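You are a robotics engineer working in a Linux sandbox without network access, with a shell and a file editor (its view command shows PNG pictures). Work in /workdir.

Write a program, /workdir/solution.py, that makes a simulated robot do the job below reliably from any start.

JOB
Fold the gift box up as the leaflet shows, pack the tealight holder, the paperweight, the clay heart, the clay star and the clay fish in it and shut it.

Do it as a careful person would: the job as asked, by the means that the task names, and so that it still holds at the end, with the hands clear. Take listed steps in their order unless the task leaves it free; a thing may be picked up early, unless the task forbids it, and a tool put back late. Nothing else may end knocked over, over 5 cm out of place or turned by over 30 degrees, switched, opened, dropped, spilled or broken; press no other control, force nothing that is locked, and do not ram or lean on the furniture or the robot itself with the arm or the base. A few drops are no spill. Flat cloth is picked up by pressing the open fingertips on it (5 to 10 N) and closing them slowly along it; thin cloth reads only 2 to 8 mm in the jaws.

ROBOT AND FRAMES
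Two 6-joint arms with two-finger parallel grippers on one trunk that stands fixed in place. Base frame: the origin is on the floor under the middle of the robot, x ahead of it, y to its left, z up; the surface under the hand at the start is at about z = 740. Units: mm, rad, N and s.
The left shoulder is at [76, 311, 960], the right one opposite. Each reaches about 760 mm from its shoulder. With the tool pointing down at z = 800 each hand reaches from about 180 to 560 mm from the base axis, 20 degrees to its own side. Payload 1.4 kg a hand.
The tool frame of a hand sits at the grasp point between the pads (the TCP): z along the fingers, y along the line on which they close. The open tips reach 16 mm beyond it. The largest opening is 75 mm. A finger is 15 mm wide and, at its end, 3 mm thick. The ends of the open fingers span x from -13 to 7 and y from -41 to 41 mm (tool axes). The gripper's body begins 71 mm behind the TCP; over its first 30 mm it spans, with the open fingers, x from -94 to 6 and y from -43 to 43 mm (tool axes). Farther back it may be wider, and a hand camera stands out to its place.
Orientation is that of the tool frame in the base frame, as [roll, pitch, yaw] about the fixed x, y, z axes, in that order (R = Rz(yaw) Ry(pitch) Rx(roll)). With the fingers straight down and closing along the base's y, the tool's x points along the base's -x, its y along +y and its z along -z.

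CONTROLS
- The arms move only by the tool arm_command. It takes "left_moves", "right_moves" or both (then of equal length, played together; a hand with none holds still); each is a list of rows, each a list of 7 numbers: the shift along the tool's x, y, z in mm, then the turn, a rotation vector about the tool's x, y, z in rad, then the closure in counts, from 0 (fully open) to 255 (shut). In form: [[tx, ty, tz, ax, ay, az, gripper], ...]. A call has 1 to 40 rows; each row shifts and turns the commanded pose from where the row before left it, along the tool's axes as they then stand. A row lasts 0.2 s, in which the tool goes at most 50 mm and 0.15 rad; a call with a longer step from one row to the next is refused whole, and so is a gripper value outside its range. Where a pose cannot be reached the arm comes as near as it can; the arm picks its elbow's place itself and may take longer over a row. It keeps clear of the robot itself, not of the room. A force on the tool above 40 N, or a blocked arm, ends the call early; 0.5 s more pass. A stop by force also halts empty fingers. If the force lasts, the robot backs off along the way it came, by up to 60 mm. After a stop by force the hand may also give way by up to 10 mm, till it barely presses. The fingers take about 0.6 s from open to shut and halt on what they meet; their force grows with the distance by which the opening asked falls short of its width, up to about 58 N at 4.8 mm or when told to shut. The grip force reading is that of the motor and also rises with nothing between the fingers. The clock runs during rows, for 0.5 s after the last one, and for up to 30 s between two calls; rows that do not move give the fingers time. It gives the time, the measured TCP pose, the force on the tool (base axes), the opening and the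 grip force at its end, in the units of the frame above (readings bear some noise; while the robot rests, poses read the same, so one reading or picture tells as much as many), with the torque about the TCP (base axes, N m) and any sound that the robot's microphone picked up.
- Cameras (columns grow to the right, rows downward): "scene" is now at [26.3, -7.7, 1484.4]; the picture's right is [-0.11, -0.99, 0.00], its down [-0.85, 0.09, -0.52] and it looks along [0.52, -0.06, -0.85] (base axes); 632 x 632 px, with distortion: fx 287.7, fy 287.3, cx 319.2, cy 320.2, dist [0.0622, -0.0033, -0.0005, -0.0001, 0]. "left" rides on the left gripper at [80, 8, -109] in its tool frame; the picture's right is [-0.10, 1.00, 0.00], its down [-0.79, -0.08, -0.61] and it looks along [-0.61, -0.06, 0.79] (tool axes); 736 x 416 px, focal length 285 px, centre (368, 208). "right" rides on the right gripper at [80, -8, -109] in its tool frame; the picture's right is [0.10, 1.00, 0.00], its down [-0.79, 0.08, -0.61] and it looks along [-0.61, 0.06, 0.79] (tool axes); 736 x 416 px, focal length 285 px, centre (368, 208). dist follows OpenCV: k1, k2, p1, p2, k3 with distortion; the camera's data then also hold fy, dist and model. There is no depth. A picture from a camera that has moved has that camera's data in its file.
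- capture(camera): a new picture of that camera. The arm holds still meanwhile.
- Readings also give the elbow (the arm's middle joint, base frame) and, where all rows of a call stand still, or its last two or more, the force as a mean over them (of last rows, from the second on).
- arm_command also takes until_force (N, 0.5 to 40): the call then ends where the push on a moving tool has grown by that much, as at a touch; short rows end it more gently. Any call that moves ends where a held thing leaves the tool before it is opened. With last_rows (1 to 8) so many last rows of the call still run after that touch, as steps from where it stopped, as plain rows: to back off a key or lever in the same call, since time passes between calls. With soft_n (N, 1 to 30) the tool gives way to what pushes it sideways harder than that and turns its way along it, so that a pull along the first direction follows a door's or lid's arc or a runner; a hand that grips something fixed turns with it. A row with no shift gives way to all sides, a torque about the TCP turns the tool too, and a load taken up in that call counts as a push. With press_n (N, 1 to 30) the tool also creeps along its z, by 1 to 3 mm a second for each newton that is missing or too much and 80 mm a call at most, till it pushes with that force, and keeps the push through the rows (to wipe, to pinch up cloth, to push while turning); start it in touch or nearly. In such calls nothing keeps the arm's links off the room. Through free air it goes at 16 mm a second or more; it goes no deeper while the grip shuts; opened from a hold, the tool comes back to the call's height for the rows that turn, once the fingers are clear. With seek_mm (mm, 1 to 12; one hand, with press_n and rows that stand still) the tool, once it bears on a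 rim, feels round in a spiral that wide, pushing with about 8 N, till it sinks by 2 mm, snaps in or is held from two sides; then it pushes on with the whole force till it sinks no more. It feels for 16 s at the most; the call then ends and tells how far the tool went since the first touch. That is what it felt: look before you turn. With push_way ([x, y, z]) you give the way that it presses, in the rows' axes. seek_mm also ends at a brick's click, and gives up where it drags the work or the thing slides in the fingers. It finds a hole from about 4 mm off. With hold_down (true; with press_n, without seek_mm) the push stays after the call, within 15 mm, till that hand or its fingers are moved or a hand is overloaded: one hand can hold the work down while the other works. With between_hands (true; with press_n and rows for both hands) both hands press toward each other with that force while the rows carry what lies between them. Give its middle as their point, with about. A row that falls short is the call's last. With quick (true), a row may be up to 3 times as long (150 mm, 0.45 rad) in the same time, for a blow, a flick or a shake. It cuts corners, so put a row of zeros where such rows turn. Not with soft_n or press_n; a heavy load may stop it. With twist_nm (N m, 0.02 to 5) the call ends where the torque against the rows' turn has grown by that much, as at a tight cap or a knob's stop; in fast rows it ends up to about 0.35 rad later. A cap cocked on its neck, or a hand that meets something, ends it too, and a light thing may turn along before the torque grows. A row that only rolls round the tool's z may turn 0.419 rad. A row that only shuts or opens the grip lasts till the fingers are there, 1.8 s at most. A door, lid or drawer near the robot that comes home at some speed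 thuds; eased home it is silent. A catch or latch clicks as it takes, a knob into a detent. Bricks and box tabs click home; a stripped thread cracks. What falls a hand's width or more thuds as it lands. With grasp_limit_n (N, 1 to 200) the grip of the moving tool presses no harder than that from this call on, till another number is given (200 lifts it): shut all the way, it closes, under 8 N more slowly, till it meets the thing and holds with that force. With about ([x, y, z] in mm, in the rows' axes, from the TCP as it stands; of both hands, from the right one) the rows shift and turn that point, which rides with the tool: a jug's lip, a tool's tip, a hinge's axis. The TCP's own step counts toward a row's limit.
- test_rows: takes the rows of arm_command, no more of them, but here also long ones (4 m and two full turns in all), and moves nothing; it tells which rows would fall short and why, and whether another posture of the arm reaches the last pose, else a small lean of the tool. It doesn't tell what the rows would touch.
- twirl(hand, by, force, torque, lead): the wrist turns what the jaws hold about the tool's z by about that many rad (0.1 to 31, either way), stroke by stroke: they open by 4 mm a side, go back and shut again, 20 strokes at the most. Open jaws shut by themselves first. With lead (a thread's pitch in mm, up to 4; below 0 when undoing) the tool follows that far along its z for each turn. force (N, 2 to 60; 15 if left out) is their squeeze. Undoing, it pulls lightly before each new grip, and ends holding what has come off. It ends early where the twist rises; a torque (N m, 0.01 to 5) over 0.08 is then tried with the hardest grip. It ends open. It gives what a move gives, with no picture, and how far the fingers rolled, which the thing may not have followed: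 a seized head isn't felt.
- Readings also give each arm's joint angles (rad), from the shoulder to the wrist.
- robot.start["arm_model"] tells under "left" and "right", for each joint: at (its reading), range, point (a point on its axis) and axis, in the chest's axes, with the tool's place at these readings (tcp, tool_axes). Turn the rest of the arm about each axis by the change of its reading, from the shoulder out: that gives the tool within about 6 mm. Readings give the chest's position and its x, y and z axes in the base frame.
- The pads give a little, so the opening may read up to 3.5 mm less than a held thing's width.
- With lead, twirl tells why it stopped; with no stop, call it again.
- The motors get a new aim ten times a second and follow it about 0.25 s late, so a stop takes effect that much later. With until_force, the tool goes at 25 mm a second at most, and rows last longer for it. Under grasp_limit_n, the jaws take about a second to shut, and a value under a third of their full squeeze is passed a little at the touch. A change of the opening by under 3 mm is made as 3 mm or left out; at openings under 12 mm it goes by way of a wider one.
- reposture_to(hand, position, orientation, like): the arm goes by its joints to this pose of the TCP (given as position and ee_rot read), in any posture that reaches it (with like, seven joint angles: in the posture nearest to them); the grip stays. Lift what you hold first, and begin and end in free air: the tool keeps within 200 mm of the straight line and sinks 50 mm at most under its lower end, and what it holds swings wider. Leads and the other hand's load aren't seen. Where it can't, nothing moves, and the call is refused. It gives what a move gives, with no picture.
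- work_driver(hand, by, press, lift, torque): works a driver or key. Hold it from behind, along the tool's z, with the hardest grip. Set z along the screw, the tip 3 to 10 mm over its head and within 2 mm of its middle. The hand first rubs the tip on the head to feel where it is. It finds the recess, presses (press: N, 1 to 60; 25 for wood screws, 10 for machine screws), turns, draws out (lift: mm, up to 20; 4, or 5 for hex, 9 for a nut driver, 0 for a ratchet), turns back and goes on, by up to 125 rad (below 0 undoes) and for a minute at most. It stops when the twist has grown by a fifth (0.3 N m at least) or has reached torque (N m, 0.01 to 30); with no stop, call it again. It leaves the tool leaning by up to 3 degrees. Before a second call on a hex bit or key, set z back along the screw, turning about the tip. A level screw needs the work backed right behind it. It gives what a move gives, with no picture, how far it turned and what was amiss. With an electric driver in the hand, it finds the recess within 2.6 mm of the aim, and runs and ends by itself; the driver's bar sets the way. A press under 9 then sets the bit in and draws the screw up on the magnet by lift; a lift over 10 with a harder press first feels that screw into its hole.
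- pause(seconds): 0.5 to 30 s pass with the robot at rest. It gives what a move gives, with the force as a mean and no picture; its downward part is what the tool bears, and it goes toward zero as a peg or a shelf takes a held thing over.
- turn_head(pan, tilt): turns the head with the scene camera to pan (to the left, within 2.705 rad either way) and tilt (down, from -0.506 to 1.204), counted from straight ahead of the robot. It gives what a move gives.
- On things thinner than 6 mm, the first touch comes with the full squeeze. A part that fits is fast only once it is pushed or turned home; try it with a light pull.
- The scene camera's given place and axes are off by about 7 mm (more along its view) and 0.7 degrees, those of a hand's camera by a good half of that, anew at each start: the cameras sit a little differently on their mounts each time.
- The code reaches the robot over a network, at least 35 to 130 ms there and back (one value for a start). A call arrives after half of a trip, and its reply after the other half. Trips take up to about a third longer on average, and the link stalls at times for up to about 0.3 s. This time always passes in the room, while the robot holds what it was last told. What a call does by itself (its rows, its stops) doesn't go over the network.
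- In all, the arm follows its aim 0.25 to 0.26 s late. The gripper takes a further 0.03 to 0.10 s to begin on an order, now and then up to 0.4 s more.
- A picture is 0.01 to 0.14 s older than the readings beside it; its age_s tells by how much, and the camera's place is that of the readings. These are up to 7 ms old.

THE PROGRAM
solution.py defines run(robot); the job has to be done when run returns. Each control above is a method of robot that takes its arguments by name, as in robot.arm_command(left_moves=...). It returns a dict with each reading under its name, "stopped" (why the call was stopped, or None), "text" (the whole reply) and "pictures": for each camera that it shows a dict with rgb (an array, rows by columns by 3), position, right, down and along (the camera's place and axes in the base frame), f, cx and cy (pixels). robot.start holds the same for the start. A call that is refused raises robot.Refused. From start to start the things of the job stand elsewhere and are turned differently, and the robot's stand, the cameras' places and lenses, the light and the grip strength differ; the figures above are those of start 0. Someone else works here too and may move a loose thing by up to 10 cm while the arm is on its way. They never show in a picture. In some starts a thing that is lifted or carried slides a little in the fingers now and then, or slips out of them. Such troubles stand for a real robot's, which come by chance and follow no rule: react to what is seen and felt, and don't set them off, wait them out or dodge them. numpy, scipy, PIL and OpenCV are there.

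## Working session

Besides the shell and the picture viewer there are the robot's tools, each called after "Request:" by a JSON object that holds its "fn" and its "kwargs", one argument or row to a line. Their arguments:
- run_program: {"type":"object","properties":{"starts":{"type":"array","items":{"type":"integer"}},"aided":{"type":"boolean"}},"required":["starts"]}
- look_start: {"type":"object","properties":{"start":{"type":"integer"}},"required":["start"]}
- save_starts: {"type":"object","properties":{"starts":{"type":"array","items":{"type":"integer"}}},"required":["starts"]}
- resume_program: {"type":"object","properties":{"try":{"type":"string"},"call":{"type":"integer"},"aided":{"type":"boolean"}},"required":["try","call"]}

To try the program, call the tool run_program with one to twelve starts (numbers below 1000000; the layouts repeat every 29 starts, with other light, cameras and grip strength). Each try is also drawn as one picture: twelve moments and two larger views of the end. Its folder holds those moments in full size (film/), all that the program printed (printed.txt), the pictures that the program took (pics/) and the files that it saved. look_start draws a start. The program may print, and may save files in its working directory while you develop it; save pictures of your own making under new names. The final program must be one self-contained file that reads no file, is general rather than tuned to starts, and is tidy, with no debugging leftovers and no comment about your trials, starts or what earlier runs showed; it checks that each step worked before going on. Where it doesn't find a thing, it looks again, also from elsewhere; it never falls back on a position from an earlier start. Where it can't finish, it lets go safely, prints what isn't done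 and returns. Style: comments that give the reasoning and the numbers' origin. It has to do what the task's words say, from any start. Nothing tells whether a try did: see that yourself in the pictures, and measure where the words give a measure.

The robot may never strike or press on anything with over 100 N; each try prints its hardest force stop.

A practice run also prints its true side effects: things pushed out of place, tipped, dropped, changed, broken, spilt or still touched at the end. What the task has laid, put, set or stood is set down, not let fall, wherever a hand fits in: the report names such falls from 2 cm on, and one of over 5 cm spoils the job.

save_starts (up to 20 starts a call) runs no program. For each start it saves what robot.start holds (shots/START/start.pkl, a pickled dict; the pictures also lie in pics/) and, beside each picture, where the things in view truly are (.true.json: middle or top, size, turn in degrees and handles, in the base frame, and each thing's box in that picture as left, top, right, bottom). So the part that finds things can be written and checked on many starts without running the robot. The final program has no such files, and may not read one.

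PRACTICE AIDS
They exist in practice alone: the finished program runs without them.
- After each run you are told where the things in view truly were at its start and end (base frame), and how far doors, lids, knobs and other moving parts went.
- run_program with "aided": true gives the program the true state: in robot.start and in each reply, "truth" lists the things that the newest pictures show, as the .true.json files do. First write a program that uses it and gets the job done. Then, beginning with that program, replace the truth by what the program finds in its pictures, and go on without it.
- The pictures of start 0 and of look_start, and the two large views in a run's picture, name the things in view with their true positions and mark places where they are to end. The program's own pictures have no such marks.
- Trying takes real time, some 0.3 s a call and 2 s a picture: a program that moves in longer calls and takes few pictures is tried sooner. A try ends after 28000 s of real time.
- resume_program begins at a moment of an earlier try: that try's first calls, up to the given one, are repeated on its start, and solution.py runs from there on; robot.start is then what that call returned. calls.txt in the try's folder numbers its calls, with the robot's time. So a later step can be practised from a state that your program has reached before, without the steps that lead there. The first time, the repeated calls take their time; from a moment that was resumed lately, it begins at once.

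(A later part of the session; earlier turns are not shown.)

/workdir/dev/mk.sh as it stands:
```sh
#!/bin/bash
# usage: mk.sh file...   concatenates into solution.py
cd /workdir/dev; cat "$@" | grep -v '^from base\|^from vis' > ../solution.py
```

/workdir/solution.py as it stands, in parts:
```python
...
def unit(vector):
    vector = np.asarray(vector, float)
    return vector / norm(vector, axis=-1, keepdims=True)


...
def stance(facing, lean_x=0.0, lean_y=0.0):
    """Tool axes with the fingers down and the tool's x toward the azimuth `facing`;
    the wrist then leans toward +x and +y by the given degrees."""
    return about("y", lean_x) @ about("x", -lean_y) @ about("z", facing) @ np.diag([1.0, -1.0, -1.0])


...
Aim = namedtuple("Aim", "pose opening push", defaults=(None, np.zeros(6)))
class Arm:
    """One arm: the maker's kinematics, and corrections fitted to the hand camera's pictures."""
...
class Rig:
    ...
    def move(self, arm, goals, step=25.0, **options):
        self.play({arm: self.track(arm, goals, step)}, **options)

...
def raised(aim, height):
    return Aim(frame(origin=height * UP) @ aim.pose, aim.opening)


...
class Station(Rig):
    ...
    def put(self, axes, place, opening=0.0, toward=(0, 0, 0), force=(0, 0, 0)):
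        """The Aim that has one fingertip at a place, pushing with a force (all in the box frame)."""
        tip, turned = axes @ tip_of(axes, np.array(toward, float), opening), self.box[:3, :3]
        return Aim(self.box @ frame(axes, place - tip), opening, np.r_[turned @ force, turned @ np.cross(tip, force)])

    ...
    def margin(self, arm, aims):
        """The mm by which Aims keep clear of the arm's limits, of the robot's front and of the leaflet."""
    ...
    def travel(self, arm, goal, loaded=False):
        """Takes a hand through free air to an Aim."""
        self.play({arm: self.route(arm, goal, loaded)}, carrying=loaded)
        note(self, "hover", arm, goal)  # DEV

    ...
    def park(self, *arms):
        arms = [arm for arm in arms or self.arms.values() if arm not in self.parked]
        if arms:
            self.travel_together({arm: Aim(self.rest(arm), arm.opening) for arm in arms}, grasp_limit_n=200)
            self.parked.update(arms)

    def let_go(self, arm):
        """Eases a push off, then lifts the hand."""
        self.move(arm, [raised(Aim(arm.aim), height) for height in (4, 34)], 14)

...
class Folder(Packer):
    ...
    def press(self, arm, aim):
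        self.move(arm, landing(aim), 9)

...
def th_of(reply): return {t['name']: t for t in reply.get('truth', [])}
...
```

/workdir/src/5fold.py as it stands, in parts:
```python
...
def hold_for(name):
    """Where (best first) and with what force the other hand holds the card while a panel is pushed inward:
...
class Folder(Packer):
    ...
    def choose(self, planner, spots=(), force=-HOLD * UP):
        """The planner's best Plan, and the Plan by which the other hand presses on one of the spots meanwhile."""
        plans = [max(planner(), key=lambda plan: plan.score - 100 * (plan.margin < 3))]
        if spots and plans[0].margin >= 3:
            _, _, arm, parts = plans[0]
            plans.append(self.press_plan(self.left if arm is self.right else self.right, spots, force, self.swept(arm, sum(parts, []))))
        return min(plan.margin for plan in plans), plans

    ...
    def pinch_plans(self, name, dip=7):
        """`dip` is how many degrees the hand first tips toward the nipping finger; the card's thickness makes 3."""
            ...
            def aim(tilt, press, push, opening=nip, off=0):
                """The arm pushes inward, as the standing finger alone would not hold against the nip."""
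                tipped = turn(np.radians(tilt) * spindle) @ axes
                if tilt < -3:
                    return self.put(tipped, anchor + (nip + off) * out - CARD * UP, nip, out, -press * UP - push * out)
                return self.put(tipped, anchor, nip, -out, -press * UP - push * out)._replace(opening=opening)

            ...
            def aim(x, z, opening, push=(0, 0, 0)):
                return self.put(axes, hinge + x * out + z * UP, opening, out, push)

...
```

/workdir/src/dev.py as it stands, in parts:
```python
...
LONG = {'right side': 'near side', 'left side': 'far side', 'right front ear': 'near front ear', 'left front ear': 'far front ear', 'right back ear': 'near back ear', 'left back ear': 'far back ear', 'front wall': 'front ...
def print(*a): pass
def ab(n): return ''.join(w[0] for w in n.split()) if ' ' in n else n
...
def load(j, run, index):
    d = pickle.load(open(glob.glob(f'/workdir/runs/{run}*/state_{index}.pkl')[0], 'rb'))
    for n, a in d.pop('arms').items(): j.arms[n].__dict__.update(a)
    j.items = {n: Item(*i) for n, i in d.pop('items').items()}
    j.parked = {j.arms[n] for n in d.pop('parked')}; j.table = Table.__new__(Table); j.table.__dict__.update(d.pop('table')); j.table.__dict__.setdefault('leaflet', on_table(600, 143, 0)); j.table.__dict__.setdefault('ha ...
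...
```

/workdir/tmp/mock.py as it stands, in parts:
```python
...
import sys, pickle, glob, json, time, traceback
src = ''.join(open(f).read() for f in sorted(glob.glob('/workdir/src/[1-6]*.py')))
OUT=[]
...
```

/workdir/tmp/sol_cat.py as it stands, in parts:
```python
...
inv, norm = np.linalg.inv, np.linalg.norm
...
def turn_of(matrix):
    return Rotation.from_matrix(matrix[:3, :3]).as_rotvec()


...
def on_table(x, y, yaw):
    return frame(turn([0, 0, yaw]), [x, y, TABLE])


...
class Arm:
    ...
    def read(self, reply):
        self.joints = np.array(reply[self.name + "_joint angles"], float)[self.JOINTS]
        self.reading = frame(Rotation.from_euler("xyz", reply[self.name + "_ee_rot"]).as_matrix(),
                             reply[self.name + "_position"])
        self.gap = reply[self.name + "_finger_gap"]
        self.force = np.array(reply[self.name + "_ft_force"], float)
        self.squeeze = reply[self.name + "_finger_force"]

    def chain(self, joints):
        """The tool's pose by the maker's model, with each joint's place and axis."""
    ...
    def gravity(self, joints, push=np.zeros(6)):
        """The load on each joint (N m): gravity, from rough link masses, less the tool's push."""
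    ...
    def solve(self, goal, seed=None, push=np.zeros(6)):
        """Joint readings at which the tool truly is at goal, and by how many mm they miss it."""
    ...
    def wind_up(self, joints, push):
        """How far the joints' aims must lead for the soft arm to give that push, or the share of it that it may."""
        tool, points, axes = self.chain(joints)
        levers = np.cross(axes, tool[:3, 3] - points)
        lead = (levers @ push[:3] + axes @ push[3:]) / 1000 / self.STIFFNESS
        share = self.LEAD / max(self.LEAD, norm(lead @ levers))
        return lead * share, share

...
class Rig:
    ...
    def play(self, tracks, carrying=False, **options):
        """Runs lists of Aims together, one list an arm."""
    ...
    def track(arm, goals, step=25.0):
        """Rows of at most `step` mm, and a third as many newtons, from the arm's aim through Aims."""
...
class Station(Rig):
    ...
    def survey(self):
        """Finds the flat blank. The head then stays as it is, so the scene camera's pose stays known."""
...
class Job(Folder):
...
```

```bash
cd /workdir && cat > tmp/off.py <<'EOF'
"""helpers: a Job rebuilt offline from a state file"""
import pickle, glob, sys
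src = ''.join(open(f).read() for f in sorted(glob.glob('/workdir/src/[1-6]*.py'))) + open('/workdir/src/dev.py').read().replace('def print(*a): pass','')
exec(compile(src,'sol','exec'))
def log(*a): print(*a)
class R0:
    class Refused(Exception): pass
    def __init__(s): s.start=pickle.load(open(sorted(glob.glob('/workdir/shots/*/start.pkl'))[0],'rb')); s.n=0
def job(run,index):
    j=Job(R0()); load(j,run,index); return j
def lead(arm,aim):
    q=arm.solve(aim.pose,None,aim.push)[0]; w,sh=arm.wind_up(q,aim.push); a,b=arm.chain(q)[0],arm.chain(q+w)[0]
    return f"dist {norm(a[:3,3]-b[:3,3]):.0f} ang {norm(turn_of(inv(a)@b)):.2f} share {sh:.2f} lead {np.round(w*100)} q {np.round(q*10)}"
EOF
cat > tmp/b1.py <<'EOF'
exec(open('/workdir/tmp/off.py').read())
for s in (22,19,14):
    j=job(f'072_start{s}',6)
    if s==14: j.box=on_table(414,12,0)
    for name in ('near side','far side'):
        m,(plan,hold)=j.choose(lambda: j.pinch_plans(name),*hold_for(name))[:2] if j.choose(lambda: j.pinch_plans(name))[0]>3 else (0,(None,None))
        if plan is None: continue
        print(s,name,j.box[:2,3], 'hold',lead(hold.arm,hold.parts))
        for k in (0,5,9,10,11,-1): print('  ',k,lead(plan.arm,plan.parts[2][k]))
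EOF
python tmp/b1.py; for s in 19 4; do sed -n '/== 6/,/== 7/p' runs/072_start$s/out.txt | grep -B8 "row 1 (left" | cut -c1-140; done
```

```text
22 near side [360.5   9.5] hold dist 101 ang 0.29 share 0.92 lead [ 2. 12.  6.  2. 20. -1.] q [ 4. 13.  9. 12. 11. 15.]
   0 dist 33 ang 0.10 share 1.00 lead [ -3.   5.   1. -11.   8.  -4.] q [ 9.  6. 20.  4. 14. -7.]
   5 dist 44 ang 0.15 share 1.00 lead [ -3.   5.   1. -15.  11.  -5.] q [ 9.  6. 19.  6. 13. -7.]
   9 dist 54 ang 0.19 share 1.00 lead [ -3.   5.   0. -18.  13.  -5.] q [ 8.  7. 18.  7. 12. -7.]
   10 dist 56 ang 0.21 share 1.00 lead [ -3.   5.   0. -19.  13.  -6.] q [ 8.  7. 18.  7. 12. -8.]
   11 dist 59 ang 0.22 share 1.00 lead [ -3.   5.   0. -20.  13.  -6.] q [ 8.  7. 17.  8. 12. -8.]
   -1 dist 59 ang 0.22 share 1.00 lead [ -3.   5.   0. -20.  13.  -6.] q [ 8.  7. 17.  8. 12. -8.]
22 far side [360.5   9.5] hold dist 84 ang 0.27 share 1.00 lead [-2.  9.  4. 11. 10. -3.] q [ 7.  6. 22. -1. 17. 12.]
   0 dist 99 ang 0.33 share 0.87 lead [ 2.  9.  7. 16. -3.  2.] q [  4.   9.  14.   7.  13. -11.]
   5 dist 100 ang 0.33 share 0.76 lead [ 2.  8.  6. 18. -4.  3.] q [  5.   8.  16.   4.  13. -11.]
   9 dist 100 ang 0.33 share 0.70 lead [ 2.  7.  6. 18. -5.  3.] q [  5.   8.  17.   3.  14. -11.]
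   10 dist 101 ang 0.33 share 0.69 lead [ 2.  7.  6. 19. -5.  3.] q [  5.   7.  17.   2.  14. -11.]
   11 dist 101 ang 0.32 share 0.68 lead [ 2.  7.  6. 19. -5.  3.] q [  5.   7.  18.   2.  14. -11.]
   -1 dist 101 ang 0.32 share 0.68 lead [ 2.  7.  6. 19. -5.  3.] q [  5.   7.  18.   2.  14. -11.]
19 near side [400.6  10.9] hold dist 101 ang 0.29 share 0.91 lead [ 2. 12.  7.  2. 20. -1.] q [ 4. 13.  8. 12. 11. 14.]
   0 dist 32 ang 0.09 share 1.00 lead [ -3.   5.   1. -11.   7.  -3.] q [ 9.  6. 19.  5. 14. -6.]
   5 dist 43 ang 0.14 share 1.00 lead [ -3.   5.   1. -15.  10.  -4.] q [ 9.  7. 18.  6. 13. -7.]
   9 dist 53 ang 0.18 share 1.00 lead [ -3.   5.   1. -18.  12.  -5.] q [ 8.  7. 17.  7. 13. -7.]
   10 dist 55 ang 0.19 share 1.00 lead [ -3.   5.   0. -19.  12.  -5.] q [ 8.  7. 17.  8. 12. -7.]
   11 dist 58 ang 0.20 share 1.00 lead [ -3.   5.   0. -20.  13.  -6.] q [ 8.  8. 17.  8. 12. -7.]
   -1 dist 58 ang 0.20 share 1.00 lead [ -3.   5.   0. -20.  13.  -6.] q [ 8.  8. 17.  8. 12. -7.]
19 far side [400.6  10.9] hold dist 69 ang 0.19 share 1.00 lead [-2.  9.  4.  6.  1. -0.] q [ 9.  6. 21. -0. 18.  2.]
   0 dist 100 ang 0.32 share 0.79 lead [ 2.  8.  6. 17.  0.  2.] q [  4.   9.  14.   5.  11. -11.]
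   5 dist 100 ang 0.32 share 0.70 lead [ 2.  7.  6. 18. -1.  2.] q [  4.   8.  16.   3.  12. -11.]
   9 dist 101 ang 0.32 share 0.65 lead [ 2.  7.  6. 19. -2.  3.] q [  4.   8.  18.   1.  12. -11.]
   10 dist 101 ang 0.32 share 0.64 lead [ 1.  7.  6. 19. -2.  3.] q [  4.   7.  18.   1.  12. -11.]
   11 dist 101 ang 0.32 share 0.63 lead [ 1.  7.  6. 19. -3.  3.] q [  5.   7.  18.   1.  13. -11.]
   -1 dist 101 ang 0.32 share 0.63 lead [ 1.  7.  6. 19. -3.  3.] q [  5.   7.  18.   1.  13. -11.]
14 far side [414.  12.] hold dist 70 ang 0.19 share 1.00 lead [-2.  9.  4.  6.  1. -0.] q [ 8.  6. 20.  0. 18.  2.]
   0 dist 100 ang 0.32 share 0.76 lead [ 2.  8.  6. 17.  1.  2.] q [  4.  10.  13.   6.  11. -11.]
   5 dist 100 ang 0.32 share 0.68 lead [ 2.  7.  6. 18. -0.  2.] q [  4.   9.  15.   4.  11. -11.]
   9 dist 101 ang 0.32 share 0.62 lead [ 1.  7.  6. 19. -1.  3.] q [  4.   8.  16.   2.  12. -11.]
   10 dist 101 ang 0.32 share 0.61 lead [ 1.  7.  6. 19. -1.  3.] q [  4.   8.  17.   1.  12. -11.]
   11 dist 101 ang 0.32 share 0.60 lead [ 1.  7.  5. 19. -2.  3.] q [  4.   8.  17.   1.  12. -11.]
   -1 dist 101 ang 0.32 share 0.60 lead [ 1.  7.  5. 19. -2.  3.] q [  4.   8.  17.   1.  12. -11.]
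    follow 3 gain 0.90 miss [-2.1  0.   1.4] slid 0.2 ffe=-4.6 fbe=-4.6
    follow 3 gain 1.00 miss [-1.7  0.   1.9] slid 0.2 ffe=-6.8 fbe=-6.7
    follow 3 gain 1.10 miss [-1.4  0.   2.3] slid 0.2 ffe=-8.7 fbe=-8.7
    follow 2 gain 1.20 miss [-1.8  0.   1.2] slid 0.2 ffe=-11.0 fbe=-11.0
    follow 2 gain 1.25 miss [-1.9  0.   1.2] slid 0.2 
    follow 2 gain 1.30 miss [-1.4  0.   1.6] slid 0.2 
    follow 2 gain 1.35 miss [-1.2  0.   1.6] slid 0.2 
    follow 2 gain 1.40 miss [-0.9  0.   1.9] slid 0.2 
  !! 387.0 stopped in row 1 (left hand): the arm was blocked (hand on something outside); the commanded pose is now the measured one []
TROUBLE stopped in row 1 (left hand): the arm was blocked (hand on something outside); the commanded pose is now the measured one
    follow 12 gain 0.75 miss [ 0.7 -0.  -2.2] slid 0.2 fs=112.1
    follow 5 gain 0.60 miss [ 1.6 -0.  -1.6] slid 0.3 fs=134.9
    follow 5 gain 0.50 miss [-3.7  0.   4. ] slid 0.4 
    follow 5 gain 0.65 miss [-3.5  0.   4. ] slid 0.4 
    follow 5 gain 0.80 miss [-3.1 -0.   4. ] slid 0.7 
    follow 4 gain 0.95 miss [-3.9 -0.   2.8] slid 0.7 fbe=-3.8
    follow 4 gain 1.05 miss [-3.2 -0.   3.2] slid 0.7 ffe=-5.5 fbe=-5.5
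    follow 4 gain 1.20 miss [-2.9  0.   3. ] slid 0.7 ffe=-7.7 fbe=-7.7
  !! 453.0 stopped in row 1 (left hand): the arm was blocked (hand on something outside); the commanded pose is now the measured one []
TROUBLE stopped in row 1 (left hand): the arm was blocked (hand on something outside); the commanded pose is now the measured one
```

```bash
cd /workdir && cat src/mk.sh && cat > dev/x4.py <<'EOF'
def _steps(j):
    def probe():
        b = th_of(j.robot.start)['gift box']['centre']
        j.box = on_table(b[0], b[1], 0); Arm.LEAD = 1e9
        arm = j.left; j.park()
        for (x, y), ax, d in [((330, 60), stance(180, 0, 0), (0, 0, -1)), ((480, 60), stance(180, 0, 0), (0, 0, -1)), ((480, 60), stance(90, -20, 20), (-.4, 0, -1)),
                              ((420, 60), stance(90, -40, 0), (0, 0, -1)), ((330, 60), stance(90, 35, 0), (0, 0, -1)), ((330, 60), stance(90, 25, 0), (.4, 0, -1)),
                              ((400, 60), stance(180, 0, 40), (0, 0, -1)), ((400, 60), stance(180, 0, 30), (0, .4, -1)), ((400, 60), stance(180, -20, 0), (.4, 0, -1))]:
            place = np.array([x - b[0], y - b[1], 3.])
            aim = lambda f: j.put(ax, place, force=f * unit(d))
            log('probe', x, y, d, j.margin(arm, [aim(1)]))
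            try:
                j.travel(arm, raised(aim(1), 15)); j.press(arm, aim(8))
                for f in np.arange(9, 36, 1.0):
                    want = None
                    j.rows_backup = None
                    a = aim(f); q = arm.solve(a.pose, arm.aim_joints, a.push)[0]; qc = q + arm.wind_up(q, a.push)[0]; c = arm.chain(qc)[0]
                    try: j.move(arm, a, 9)
                    finally:
                        line = f"  f {f} d {(c - arm.reading)[:3, 3]} {norm((c - arm.reading)[:3, 3]):.0f} ang {norm(turn_of(inv(c) @ arm.reading)):.3f} dq {np.round((qc - arm.joints) * 1000)} F {arm.force}"
                        if j.reply['stopped']: log(prev); log(line)
                        prev = line
                else: log(prev)
            except Trouble as t: pass
            j.move(arm, Aim(arm.pose), 9); j.let_go(arm)
    return [('probe', probe)]
Job.steps = _steps
EOF
EXP=dev/x4.py src/mk.sh && tail -3 solution.py | cut -c1-100
```

```text
#!/bin/bash
# mk.sh [UPTO [RUN INDEX]]  dev build (EXP=file appends an experiment);   mk.sh final  -> clean solution.py
cd /workdir/src
if [ "$1" = final ]; then cat [1-7]*.py | grep -v '# DEV' > ../solution.py; exit; fi
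{ cat [1-6]*.py dev.py; echo "UPTO = ${1:-None}"; [ -n "$2" ] && echo "FROM = ('$2', $3)" || echo "FROM = None"; [ -n "$EXP" ] && cat ../$EXP; } > ../solution.py
exit 0
            j.move(arm, Aim(arm.pose), 9); j.let_go(arm)
    return [('probe', probe)]
Job.steps = _steps
```

```bash
cd /workdir && sed -i 's/        b = th_of(j.robot.start)\[.gift box.\]\[.centre.\]/        j.survey(); b = j.box[:2, 3].copy()/' dev/x4.py && EXP=dev/x4.py src/mk.sh && grep -n "j.survey" solution.py
```

```text
1975:        j.survey(); b = j.box[:2, 3].copy()
```

Request:
{"fn": "run_program", "kwargs": {
  "starts": [18],
  "aided": true
}}

```text
start 18: the program ran to its end; ended at 258 s after 251 calls; force stops 0; side effects: none; picture: runs/073_start18/film.png
truly, at the start (base frame, mm): gift box middle [412.0, 99.0, 741.0], turned -178.0 degrees; tealight holder middle [312.0, -414.0, 749.0], turned 127.0 degrees; gift box inside top [412.0, 97.0, 743.0], turned -178.0 degrees; paperweight middle [535.0, -299.0, 749.0], turned -63.0 degrees; clay heart middle [388.0, 496.0, 748.0], turned 177.0 degrees; clay star middle [292.0, 346.0, 748.0], turned -171.0 degrees; clay fish middle [554.0, 331.0, 748.0], turned 111.0 degrees; gift box right lid wing middle [307.0, -127.0, 741.0], turned to 0.0 degrees (shut 90.0, open 0.0); gift box right back ear middle [294.0, -17.0, 741.0], turned to 0.0 degrees (shut 90.0, open 0.0); gift box lid middle [419.0, -121.0, 741.0], turned to 0.0 degrees (shut 90.0, open 0.0); gift box back wall middle [416.0, -14.0, 741.0], turned to -0.0 degrees (shut 90.0, open 0.0); gift box lid flap middle [422.0, -223.0, 741.0], turned to 0.0 degrees (shut 90.0, open 0.0); gift box right side middle [290.0, 95.0, 741.0], turned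 to 0.0 degrees (shut 90.0, open 0.0); gift box left lid wing middle [531.0, -120.0, 741.0], turned to 0.0 degrees (shut 90.0, open 0.0); gift box left back ear middle [538.0, -9.0, 741.0], turned to 0.0 degrees (shut 90.0, open 0.0); gift box left side middle [534.0, 102.0, 741.0], turned to 0.0 degrees (shut 90.0, open 0.0)
truly, at the end (base frame, mm): gift box middle [463.0, 72.0, 741.0], turned -180.0 degrees; tealight holder middle [312.0, -414.0, 749.0], turned 127.0 degrees; gift box inside top [463.0, 71.0, 743.0], turned -180.0 degrees; paperweight middle [535.0, -299.0, 749.0], turned -63.0 degrees; clay heart middle [388.0, 496.0, 748.0], turned 177.0 degrees; clay star middle [292.0, 346.0, 748.0], turned -171.0 degrees; clay fish middle [554.0, 331.0, 748.0], turned 111.0 degrees; gift box back wall middle [463.0, -40.0, 742.0], turned to 0.0 degrees (shut 90.0, open 0.0); gift box right side middle [341.0, 72.0, 742.0], turned to 0.2 degrees (shut 90.0, open 0.0); gift box front wall middle [463.0, 185.0, 742.0], turned to 0.2 degrees (shut 90.0, open 0.0); gift box left side middle [585.0, 73.0, 742.0], turned to 0.4 degrees (shut 90.0, open 0.0); gift box right back ear middle [341.0, -39.0, 742.0], turned to 0.2 degrees (shut 90.0, open 0.0); gift box wall top middle [463.0, 214.0, 742.0], turned to 0.0 degrees (shut 90.0, open 0.0); gift box left back ear middle [585.0, -39.0, 742.0], turned to 0.1 degrees (shut 90.0, open 0.0); gift box right front ear middle [341.0, 185.0, 742.0], turned to 0.2 degrees (shut 90.0, open 0.0); gift box inner wall middle [463.0, 242.0, 742.0], turned to -0.0 degrees (shut 90.0, open 0.0)
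truly, parts that move: gift box right lid wing turns from 90 (shut) to 0 (open) degrees: 0 at the start, 0 to 0 on the way, 0 at the end; gift box right back ear turns from 90 (shut) to 0 (open) degrees: 0 at the start, 0 to 0.2 on the way, 0.2 at the end; gift box lid turns from 90 (shut) to 0 (open) degrees: 0 at the start, -0.2 to 0 on the way, 0 at the end; gift box back wall turns from 90 (shut) to 0 (open) degrees: -0 at the start, -0 to 0.2 on the way, 0 at the end; gift box lid flap turns from 90 (shut) to 0 (open) degrees: 0 at the start, 0 to 0 on the way, 0 at the end; gift box right side turns from 90 (shut) to 0 (open) degrees: 0 at the start, 0 to 0.2 on the way, 0.2 at the end; gift box left lid wing turns from 90 (shut) to 0 (open) degrees: 0 at the start, 0 to 0 on the way, 0 at the end; gift box left back ear turns from 90 (shut) to 0 (open) degrees: 0 at the start, 0 to 0.1 on the way, 0.1 at the end
```

```bash
cd /workdir && cut -c1-170 runs/073_start18/out.txt
```

```text
== 0 probe (call 0, 0 s, real 0, near 0)
probe 330 60 (0, 0, -1) 59.12670345675775
  f 35.0 d [-17.3  34.7 -58.6] 70 ang 0.128 dq [  -5.  135.   68. -109.   89.   -7.] F [-0.6 -2.5 30.4]
probe 480 60 (0, 0, -1) 10.973131852666576
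  !! 66.2 stopped in row 1 (left hand): the arm was blocked (hand on something outside); the commanded pose is now the measured one []
  f 33.0 d [-35.4  31.2 -98.9] 110 ang 0.155 dq [  -1.  159.  109. -128.   60.   -1.] F [-3.4 -1.  29.4]
  f 34.0 d [ -32.7   32.6 -115.1] 124 ang 0.158 dq [  -1.  198.   95. -156.   76.   -1.] F [-7.2  4.5  1.2]
probe 480 60 (-0.4, 0, -1) 56.59004306588074
    hover l miss [-6.6 -1.5  4.9]  gap 0.0 32.4  
  lead left 111 0.35
  lead left 117 0.37
  lead left 126 0.4
  !! 80.8 stopped in row 1 (left hand): the arm was blocked (hand on something outside); the commanded pose is now the measured one []
  f 13.0 d [-100.    43.5  -62.6] 126 ang 0.400 dq [  7.  72.  85. 224. -85.  41.] F [ 1.5 -0.4 19.2]
  f 14.0 d [-120.5   48.6  -77.9] 152 ang 0.478 dq [  11.   91.  106.  259. -109.   54.] F [ 0.1 -0.1  1.7]
probe 420 60 (0, 0, -1) 45.277358416118304
    hover l miss [13.7 -1.5  5.9]  gap 0.0 32.8  
  lead left 111 0.37
  lead left 116 0.38
  lead left 120 0.4
  lead left 122 0.41
  lead left 127 0.42
  lead left 132 0.44
  lead left 137 0.46
  lead left 142 0.48
  lead left 147 0.49
  lead left 152 0.51
  lead left 157 0.53
  lead left 161 0.54
  !! 109.8 stopped in row 1 (left hand): the arm was blocked; the commanded pose is now the measured one []
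  f 33.0 d [-109.8   72.2  -93.8] 161 ang 0.544 dq [ -26.  173.   77.  217. -309.   60.] F [ 0.2 -1.2 33.9]
  f 34.0 d [-126.1   71.2 -114.2] 184 ang 0.643 dq [ -23.  205.   68.  262. -392.   86.] F [-2.5  2.5  3.7]
probe 330 60 (0, 0, -1) 5.276060755609868
    hover l miss [-22.6  28.9  22.6]  gap 0.0 32.2  
  !! 138.3 stopped in row 1 (left hand): the arm was blocked (hand on something outside); the commanded pose is now the measured one []
  f 31.0 d [ 29.9   8.3 -87.5] 93 ang 0.195 dq [ -10.  111.   83. -325.  110.  -66.] F [-5.2  6.1 35. ]
  f 32.0 d [  31.3    8.8 -104.3] 109 ang 0.222 dq [  -5.  147.   79. -358.  128.  -92.] F [-4.3  1.6  2.3]
probe 330 60 (0.4, 0, -1) 32.801408294009484
    hover l miss [-2.5 -1.6 10.9]  gap 0.0 32.6  
  lead left 114 0.42
  !! 163.0 stopped in row 1 (left hand): the arm was blocked (hand on something outside); the commanded pose is now the measured one []
  f 29.0 d [ 94.4 -32.3 -54.6] 114 ang 0.425 dq [ -31.   65.   14. -481.  114.  -52.] F [-13.1   2.7  27.7]
  f 30.0 d [116.1 -40.7 -68. ] 141 ang 0.525 dq [ -35.   80.    5. -576.  143.  -72.] F [ 0.  -1.  -0.8]
probe 400 60 (0, 0, -1) 56.11248662261337
    hover l miss [-16.    9.1   4.7]  gap 0.0 32.9  
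  lead left 111 0.39
  lead left 115 0.4
  lead left 119 0.41
  lead left 122 0.42
  lead left 126 0.44
  lead left 130 0.45
  lead left 133 0.46
  lead left 136 0.47
  lead left 138 0.48
  lead left 141 0.49
  lead left 145 0.51
  lead left 149 0.52
  lead left 152 0.53
  f 35.0 d [-73.6  95.1 -93.7] 152 ang 0.526 dq [ -5. 103. 157.  46. 443. -70.] F [-2.   0.7 33. ]
probe 400 60 (0, 0.4, -1) 59.11328562412327
    hover l miss [-17.2   9.3   3.8]  gap 0.0 32.5  
  lead left 113 0.39
  lead left 117 0.4
  lead left 122 0.42
  lead left 125 0.43
  lead left 130 0.45
  lead left 135 0.47
  lead left 139 0.48
  lead left 144 0.49
  lead left 148 0.51
  lead left 153 0.53
  lead left 156 0.54
  lead left 159 0.55
  lead left 163 0.57
  lead left 168 0.58
  lead left 172 0.59
  lead left 177 0.61
  lead left 181 0.62
  f 35.0 d [-89.1 136.4 -79.5] 181 ang 0.622 dq [-57. 118. 168. 135. 477. -83.] F [-3.4 -9.2 33.6]
probe 400 60 (0.4, 0, -1) 56.19859668631968
    hover l miss [-16.1   9.1   3.2]  gap 0.0 32.6  
  f 35.0 d [-18.5  41.4 -55.3] 72 ang 0.150 dq [-34. 110.  62. -52.  60.  41.] F [-11.3  -0.4  32.5]
== DONE call 251 real 455
```

```bash
cd /workdir && cat > dev/x4.py <<'EOF'
def _steps(j):
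    def probe():
        j.survey(); b = j.box[:2, 3].copy()
        j.box = on_table(b[0], b[1], 0); Arm.LEAD = 1e9
        arm = j.left; j.park(); data = []
        for mode in (0, 1, 2):
          for (x, y), ax, d in [((480, 60), stance(180, 0, 0), (0, 0, -1)), ((480, 60), stance(90, -20, 20), (-.3, 0, -1)),
                              ((420, 60), stance(90, -40, 0), (0, 0, -1)), ((350, 60), stance(90, 25, 0), (.3, 0, -1)),
                              ((400, 60), stance(180, 0, 40), (0, 0, -1))]:
            place = np.array([x - b[0], y - b[1], 3.])
            aim = lambda f: j.put(ax, place, force=f * unit(d))
            try:
                j.travel(arm, raised(aim(1), 15)); j.press(arm, aim(5))
                for f in np.arange(6, 36, 2.0):
                    a = aim(f); q = arm.solve(a.pose, arm.aim_joints, a.push)[0]; qc = q + arm.wind_up(q, a.push)[0]; c = arm.chain(qc)[0]
                    q0, r0, t0 = arm.joints, arm.reading, j.reply['time']
                    try: j.play({arm: [a] if mode == 0 else [a] * 6 if mode == 1 else j.track(arm, a, .6)})
                    finally:
                        data.append(dict(mode=mode, probe=(x, y, d), f=f, c=c, qc=qc, q0=q0, r0=r0, q=arm.joints, r=arm.reading, F=arm.force, stop=j.reply['stopped'], dt=j.reply['time'] - t0, g=arm.gravity(q)))
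            except Trouble as t: pass
            j.move(arm, Aim(arm.pose), 9); j.let_go(arm)
        pickle.dump(data, open('probe.pkl', 'wb'))
    return [('probe', probe)]
Job.steps = _steps
EOF
EXP=dev/x4.py src/mk.sh
```

```text
(no output)
```

Request:
{"fn": "run_program", "kwargs": {
  "starts": [18],
  "aided": true
}}

```text
start 18: the program ran to its end; ended at 86 s after 68 calls; force stops 0; side effects: gift is still touched; picture: runs/074_start18/film.png
truly, at the start (base frame, mm): gift box middle [412.0, 99.0, 741.0], turned -178.0 degrees; tealight holder middle [312.0, -414.0, 749.0], turned 127.0 degrees; gift box inside top [412.0, 97.0, 743.0], turned -178.0 degrees; paperweight middle [535.0, -299.0, 749.0], turned -63.0 degrees; clay heart middle [388.0, 496.0, 748.0], turned 177.0 degrees; clay star middle [292.0, 346.0, 748.0], turned -171.0 degrees; clay fish middle [554.0, 331.0, 748.0], turned 111.0 degrees; gift box right lid wing middle [307.0, -127.0, 741.0], turned to 0.0 degrees (shut 90.0, open 0.0); gift box right back ear middle [294.0, -17.0, 741.0], turned to 0.0 degrees (shut 90.0, open 0.0); gift box lid middle [419.0, -121.0, 741.0], turned to 0.0 degrees (shut 90.0, open 0.0); gift box back wall middle [416.0, -14.0, 741.0], turned to -0.0 degrees (shut 90.0, open 0.0); gift box lid flap middle [422.0, -223.0, 741.0], turned to 0.0 degrees (shut 90.0, open 0.0); gift box right side middle [290.0, 95.0, 741.0], turned to 0.0 degrees (shut 90.0, open 0.0); gift box left lid wing middle [531.0, -120.0, 741.0], turned to 0.0 degrees (shut 90.0, open 0.0); gift box left back ear middle [538.0, -9.0, 741.0], turned to 0.0 degrees (shut 90.0, open 0.0); gift box left side middle [534.0, 102.0, 741.0], turned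 to 0.0 degrees (shut 90.0, open 0.0)
truly, at the end (base frame, mm): gift box middle [411.0, 94.0, 741.0], turned -178.0 degrees; tealight holder middle [312.0, -414.0, 749.0], turned 127.0 degrees; gift box inside top [411.0, 92.0, 743.0], turned -178.0 degrees; paperweight middle [535.0, -299.0, 749.0], turned -63.0 degrees; clay heart middle [388.0, 496.0, 748.0], turned 177.0 degrees; clay star middle [292.0, 346.0, 748.0], turned -171.0 degrees; clay fish middle [554.0, 331.0, 748.0], turned 111.0 degrees; gift box right side middle [289.0, 90.0, 742.0], turned to 0.1 degrees (shut 90.0, open 0.0); gift box right back ear middle [293.0, -21.0, 742.0], turned to 0.1 degrees (shut 90.0, open 0.0); gift box back wall middle [415.0, -18.0, 742.0], turned to 0.1 degrees (shut 90.0, open 0.0); gift box right front ear middle [286.0, 203.0, 742.0], turned to 0.0 degrees (shut 90.0, open 0.0); gift box front wall middle [408.0, 206.0, 742.0], turned to 0.0 degrees (shut 90.0, open 0.0); gift box wall top middle [407.0, 235.0, 742.0], turned to 0.0 degrees (shut 90.0, open 0.0); gift box left side middle [533.0, 97.0, 742.0], turned to 0.1 degrees (shut 90.0, open 0.0); gift box inner wall middle [406.0, 263.0, 742.0], turned to 0.0 degrees (shut 90.0, open 0.0); gift box left back ear middle [537.0, -14.0, 742.0], turned to 0.1 degrees (shut 90.0, open 0.0)
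truly, parts that move: gift box right lid wing turns from 90 (shut) to 0 (open) degrees: 0 at the start, 0 to 0 on the way, 0 at the end; gift box right back ear turns from 90 (shut) to 0 (open) degrees: 0 at the start, 0 to 0.1 on the way, 0.1 at the end; gift box lid turns from 90 (shut) to 0 (open) degrees: 0 at the start, -0.1 to 0 on the way, -0 at the end; gift box back wall turns from 90 (shut) to 0 (open) degrees: -0 at the start, -0 to 0.1 on the way, 0.1 at the end; gift box lid flap turns from 90 (shut) to 0 (open) degrees: 0 at the start, 0 to 0 on the way, 0 at the end; gift box right side turns from 90 (shut) to 0 (open) degrees: 0 at the start, 0 to 0.1 on the way, 0.1 at the end; gift box left lid wing turns from 90 (shut) to 0 (open) degrees: 0 at the start, 0 to 0 on the way, 0 at the end; gift box left back ear turns from 90 (shut) to 0 (open) degrees: 0 at the start, 0 to 0.1 on the way, 0.1 at the end
```

```bash
cd /workdir && cut -c1-170 runs/074_start18/out.txt | tail -22
```

```text
== 0 probe (call 0, 0 s, real 0, near 0)
  lead left 111 0.15
  !! 43.0 stopped in row 1 (left hand): the arm was blocked (hand on something outside); the commanded pose is now the measured one []
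    hover l miss [13.2 -1.9  6. ]  gap 0.0 32.8  
  lead left 120 0.39
  lead left 127 0.42
  lead left 137 0.46
  lead left 146 0.49
  lead left 156 0.52
  lead left 166 0.55
    hover l miss [14.2 -1.4  0.1]  gap 0.0 32.2  
  lead left 112 0.39
  lead left 119 0.42
  lead left 126 0.44
  lead left 133 0.47
  !! 86.0 stopped in row 1 (left hand): the arm was blocked (hand on something outside); the commanded pose is now the measured one []
== FAILED Trouble('stopped in row 1 (left hand): the arm was blocked (hand on something outside); the commanded pose is now the measured one')
```

```bash
cd /workdir && python - <<'EOF'
s=open('dev/x4.py').read()
s=s.replace("""            j.move(arm, Aim(arm.pose), 9); j.let_go(arm)
""","""            try: j.move(arm, Aim(arm.pose), 20)
            except Trouble: log('ease blocked')
            j.let_go(arm)
""").replace("Arm.LEAD = 1e9","Arm.LEAD = 1e9; globals()['log'] = lambda *a: None")
open('dev/x4.py','w').write(s)
EOF
EXP=dev/x4.py src/mk.sh
```

```text
(no output)
```

Request:
{"fn": "run_program", "kwargs": {
  "starts": [18],
  "aided": true
}}

```text
start 18: the program ran to its end; ended at 465 s after 256 calls; force stops 0; side effects: none; picture: runs/075_start18/film.png
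truly, at the start (base frame, mm): gift box middle [412.0, 99.0, 741.0], turned -178.0 degrees; tealight holder middle [312.0, -414.0, 749.0], turned 127.0 degrees; gift box inside top [412.0, 97.0, 743.0], turned -178.0 degrees; paperweight middle [535.0, -299.0, 749.0], turned -63.0 degrees; clay heart middle [388.0, 496.0, 748.0], turned 177.0 degrees; clay star middle [292.0, 346.0, 748.0], turned -171.0 degrees; clay fish middle [554.0, 331.0, 748.0], turned 111.0 degrees; gift box right lid wing middle [307.0, -127.0, 741.0], turned to 0.0 degrees (shut 90.0, open 0.0); gift box right back ear middle [294.0, -17.0, 741.0], turned to 0.0 degrees (shut 90.0, open 0.0); gift box lid middle [419.0, -121.0, 741.0], turned to 0.0 degrees (shut 90.0, open 0.0); gift box back wall middle [416.0, -14.0, 741.0], turned to -0.0 degrees (shut 90.0, open 0.0); gift box lid flap middle [422.0, -223.0, 741.0], turned to 0.0 degrees (shut 90.0, open 0.0); gift box right side middle [290.0, 95.0, 741.0], turned to 0.0 degrees (shut 90.0, open 0.0); gift box left lid wing middle [531.0, -120.0, 741.0], turned to 0.0 degrees (shut 90.0, open 0.0); gift box left back ear middle [538.0, -9.0, 741.0], turned to 0.0 degrees (shut 90.0, open 0.0); gift box left side middle [534.0, 102.0, 741.0], turned to 0.0 degrees (shut 90.0, open 0.0)
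truly, at the end (base frame, mm): gift box middle [461.0, 65.0, 741.0], turned 180.0 degrees; tealight holder middle [312.0, -414.0, 749.0], turned 127.0 degrees; gift box inside top [461.0, 63.0, 743.0], turned 180.0 degrees; paperweight middle [535.0, -301.0, 749.0], turned -64.0 degrees; clay heart middle [388.0, 496.0, 748.0], turned 177.0 degrees; clay star middle [292.0, 346.0, 748.0], turned -171.0 degrees; clay fish middle [554.0, 331.0, 748.0], turned 111.0 degrees; gift box right side middle [339.0, 66.0, 742.0], turned to 0.1 degrees (shut 90.0, open 0.0); gift box front wall middle [462.0, 177.0, 742.0], turned to 0.0 degrees (shut 90.0, open 0.0); gift box back wall middle [460.0, -47.0, 742.0], turned to 0.0 degrees (shut 90.0, open 0.0); gift box right front ear middle [340.0, 179.0, 742.0], turned to 0.0 degrees (shut 90.0, open 0.0); gift box right back ear middle [338.0, -46.0, 742.0], turned to 0.2 degrees (shut 90.0, open 0.0); gift box wall top middle [462.0, 206.0, 742.0], turned to -0.0 degrees (shut 90.0, open 0.0); gift box left side middle [583.0, 64.0, 742.0], turned to 0.2 degrees (shut 90.0, open 0.0); gift box inner wall middle [463.0, 235.0, 742.0], turned to -0.0 degrees (shut 90.0, open 0.0); gift box left back ear middle [582.0, -48.0, 742.0], turned to 0.1 degrees (shut 90.0, open 0.0)
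truly, parts that move: gift box right lid wing turns from 90 (shut) to 0 (open) degrees: 0 at the start, 0 to 0.1 on the way, 0 at the end; gift box right back ear turns from 90 (shut) to 0 (open) degrees: 0 at the start, 0 to 0.2 on the way, 0.2 at the end; gift box lid turns from 90 (shut) to 0 (open) degrees: 0 at the start, -0.1 to 0 on the way, -0 at the end; gift box back wall turns from 90 (shut) to 0 (open) degrees: -0 at the start, -0 to 0.1 on the way, 0 at the end; gift box lid flap turns from 90 (shut) to 0 (open) degrees: 0 at the start, 0 to 0 on the way, 0 at the end; gift box right side turns from 90 (shut) to 0 (open) degrees: 0 at the start, 0 to 0.1 on the way, 0.1 at the end; gift box left lid wing turns from 90 (shut) to 0 (open) degrees: 0 at the start, 0 to 0 on the way, 0 at the end; gift box left back ear turns from 90 (shut) to 0 (open) degrees: 0 at the start, 0 to 0.1 on the way, 0.1 at the end
```

```bash
cd /workdir && cat > tmp/b2.py <<'EOF'
import pickle, numpy as np
from scipy.spatial.transform import Rotation as R
np.set_printoptions(precision=0, suppress=True, linewidth=200)
D=pickle.load(open('runs/075_start18/probe.pkl','rb'))
for i,d in enumerate(D):
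    last = i+1==len(D) or D[i+1]['f']<d['f']
    if d['stop'] or last:
        e=D[i-1] if d['stop'] else d
        c,r=e['c'],e['r']
        print(d['mode'],d['probe'][:2],d['f'],(d['stop'] or '')[11:17],f"dt {d['dt']:.1f}/{e['dt']:.1f} d {np.linalg.norm((c-r)[:3,3]):.0f} a {R.from_matrix(c[:3,:3].T@r[:3,:3]).magnitude():.2f} dq",(e['qc']-e['q'])*1000,'mv',(e['q']-e['q0'])*1000, f"{np.linalg.norm((e['r']-e['r0'])[:3,3]):.1f}",'F',e['F'])
EOF
python tmp/b2.py
```

```text
0 (480, 60) 34.0 row 1  dt 1.3/0.8 d 107 a 0.15 dq [  -3.  167.   89. -117.   51.   -3.] mv [ 2. -4.  8. -7.  4.  2.] 1.2 F [ 2. -1. 29.]
0 (480, 60) 18.0 row 1  dt 1.3/0.8 d 144 a 0.46 dq [  7.  86. 102. 252. -84.  45.] mv [  1.   0.   7. -10.  -3.   1.] 1.6 F [ 3. -1. 22.]
0 (420, 60) 32.0 row 1  dt 1.3/0.8 d 150 a 0.50 dq [ -24.  157.   71.  206. -279.   57.] mv [  0.  -2.   7. -10.  -7.   3.] 1.1 F [ 2.  0. 30.]
0 (350, 60) 34.0 row 1  dt 0.7/0.8 d 124 a 0.46 dq [ -28.   64.   45. -535.  156.  -70.] mv [ 0.  4. -3.  1.  0. -2.] 0.7 F [-7.  1. 31.]
0 (400, 60) 34.0  dt 0.8/0.8 d 141 a 0.49 dq [  2. 114. 127.  36. 424. -61.] mv [-2.  2. -1.  0.  0.  0.] 1.5 F [ 1. -0. 34.]
1 (480, 60) 32.0 row 4  dt 1.3/1.8 d 107 a 0.18 dq [  -3.  123.  159. -102.   46.   21.] mv [  0.  -8.  22. -11.   0.   0.] 2.4 F [ 2. -2. 30.]
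1 (480, 60) 16.0 row 6  dt 2.4/1.8 d 128 a 0.41 dq [  5.  77.  86. 229. -82.  39.] mv [ 1.  3.  1.  5. -1.  0.] 3.0 F [ 1. -0. 21.]
1 (420, 60) 32.0 row 6  dt 2.3/1.8 d 148 a 0.50 dq [ -28.  157.   70.  203. -288.   51.] mv [ 0. -2.  3. -9. -3.  2.] 1.1 F [ 2. -4. 30.]
1 (350, 60) 32.0 row 4  dt 1.3/1.8 d 117 a 0.44 dq [ -26.   52.   51. -509.  144.  -68.] mv [ 1.  2.  0. -2.  3.  4.] 0.7 F [-4.  0. 28.]
1 (400, 60) 34.0  dt 1.8/1.8 d 143 a 0.51 dq [  7. 103. 138.  40. 441. -58.] mv [ 0.  2. -4.  3.  2. -2.] 0.9 F [-2.  1. 34.]
2 (480, 60) 32.0 row 7  dt 2.0/2.6 d 109 a 0.19 dq [ -5. 123. 159. -95.  42.  18.] mv [ 0. -1.  7. -4.  0.  0.] 1.0 F [ 1. -1. 29.]
2 (480, 60) 16.0 row 10 dt 3.1/2.6 d 129 a 0.40 dq [  6.  73.  96. 219. -80.  39.] mv [-1.  5. -9. 12. -5.  0.] 1.7 F [ 0.  1. 21.]
2 (420, 60) 34.0 row 8  dt 2.0/2.6 d 154 a 0.51 dq [ -23.  175.   70.  188. -292.   66.] mv [ 0.  0.  2. -3. -4.  0.] 0.9 F [-1. -2. 35.]
2 (350, 60) 32.0 row 8  dt 2.1/2.8 d 118 a 0.45 dq [ -25.   54.   48. -511.  147.  -66.] mv [  0.   7. -11.   7.   2.   2.] 0.9 F [-2. -1. 30.]
2 (400, 60) 34.0  dt 2.6/2.6 d 144 a 0.51 dq [ -0. 109. 134.  49. 431. -51.] mv [ 2.  1. -3.  5.  9. -2.] 0.7 F [-1. -1. 33.]
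```

```bash
cd /workdir && cat > dev/x4.py <<'EOF'
def _steps(j):
    def probe():
        j.survey(); b = j.box[:2, 3].copy(); rng = np.random.default_rng(int(b[0] * 7 + b[1] + 999))
        j.box = on_table(b[0], b[1], 0); Arm.LEAD = 1e9; globals()['log'] = lambda *a: None
        arm = j.left; j.park(); data = []; n = 0
        while n < 11:
            x, y = rng.uniform(400, 560), rng.uniform(0, 150); lx, ly = rng.uniform(-45, 0), rng.uniform(-15, 35)
            ax = stance(rng.choice([90, 180]), lx, ly); d = (rng.uniform(-.35, .05), rng.uniform(-.1, .25), -1)
            place = np.array([x - b[0], y - b[1], 3.])
            aim = lambda f: j.put(ax, place, force=f * unit(d))
            if j.margin(arm, [aim(1), aim(20)]) < 8: continue
            n += 1
            try:
                j.travel(arm, raised(aim(1), 15)); j.press(arm, aim(5))
                for f in np.arange(6, 30, 1.0):
                    a = aim(f); q = arm.solve(a.pose, arm.aim_joints, a.push)[0]; qc = q + arm.wind_up(q, a.push)[0]; c = arm.chain(qc)[0]
                    q0, r0, t0 = arm.joints, arm.reading, j.reply['time']
                    try: j.play({arm: [a] * 2})
                    finally:
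                        data.append(dict(mode=n, probe=(round(x), round(y), round(lx), round(ly)), f=f, c=c, qc=qc, q0=q0, r0=r0, q=arm.joints, r=arm.reading, F=arm.force, T=j.reply['left_wrist_torque'], stop=j.reply['stopped'], dt=j.reply['time'] - t0, g=arm.gravity(q)))
            except Trouble as t: pass
            try: j.move(arm, Aim(arm.pose), 20)
            except Trouble: log('ease blocked')
            j.let_go(arm)
            pickle.dump(data, open('probe.pkl', 'wb'))
    return [('probe', probe)]
Job.steps = _steps
EOF
EXP=dev/x4.py src/mk.sh
```

```text
(no output)
```

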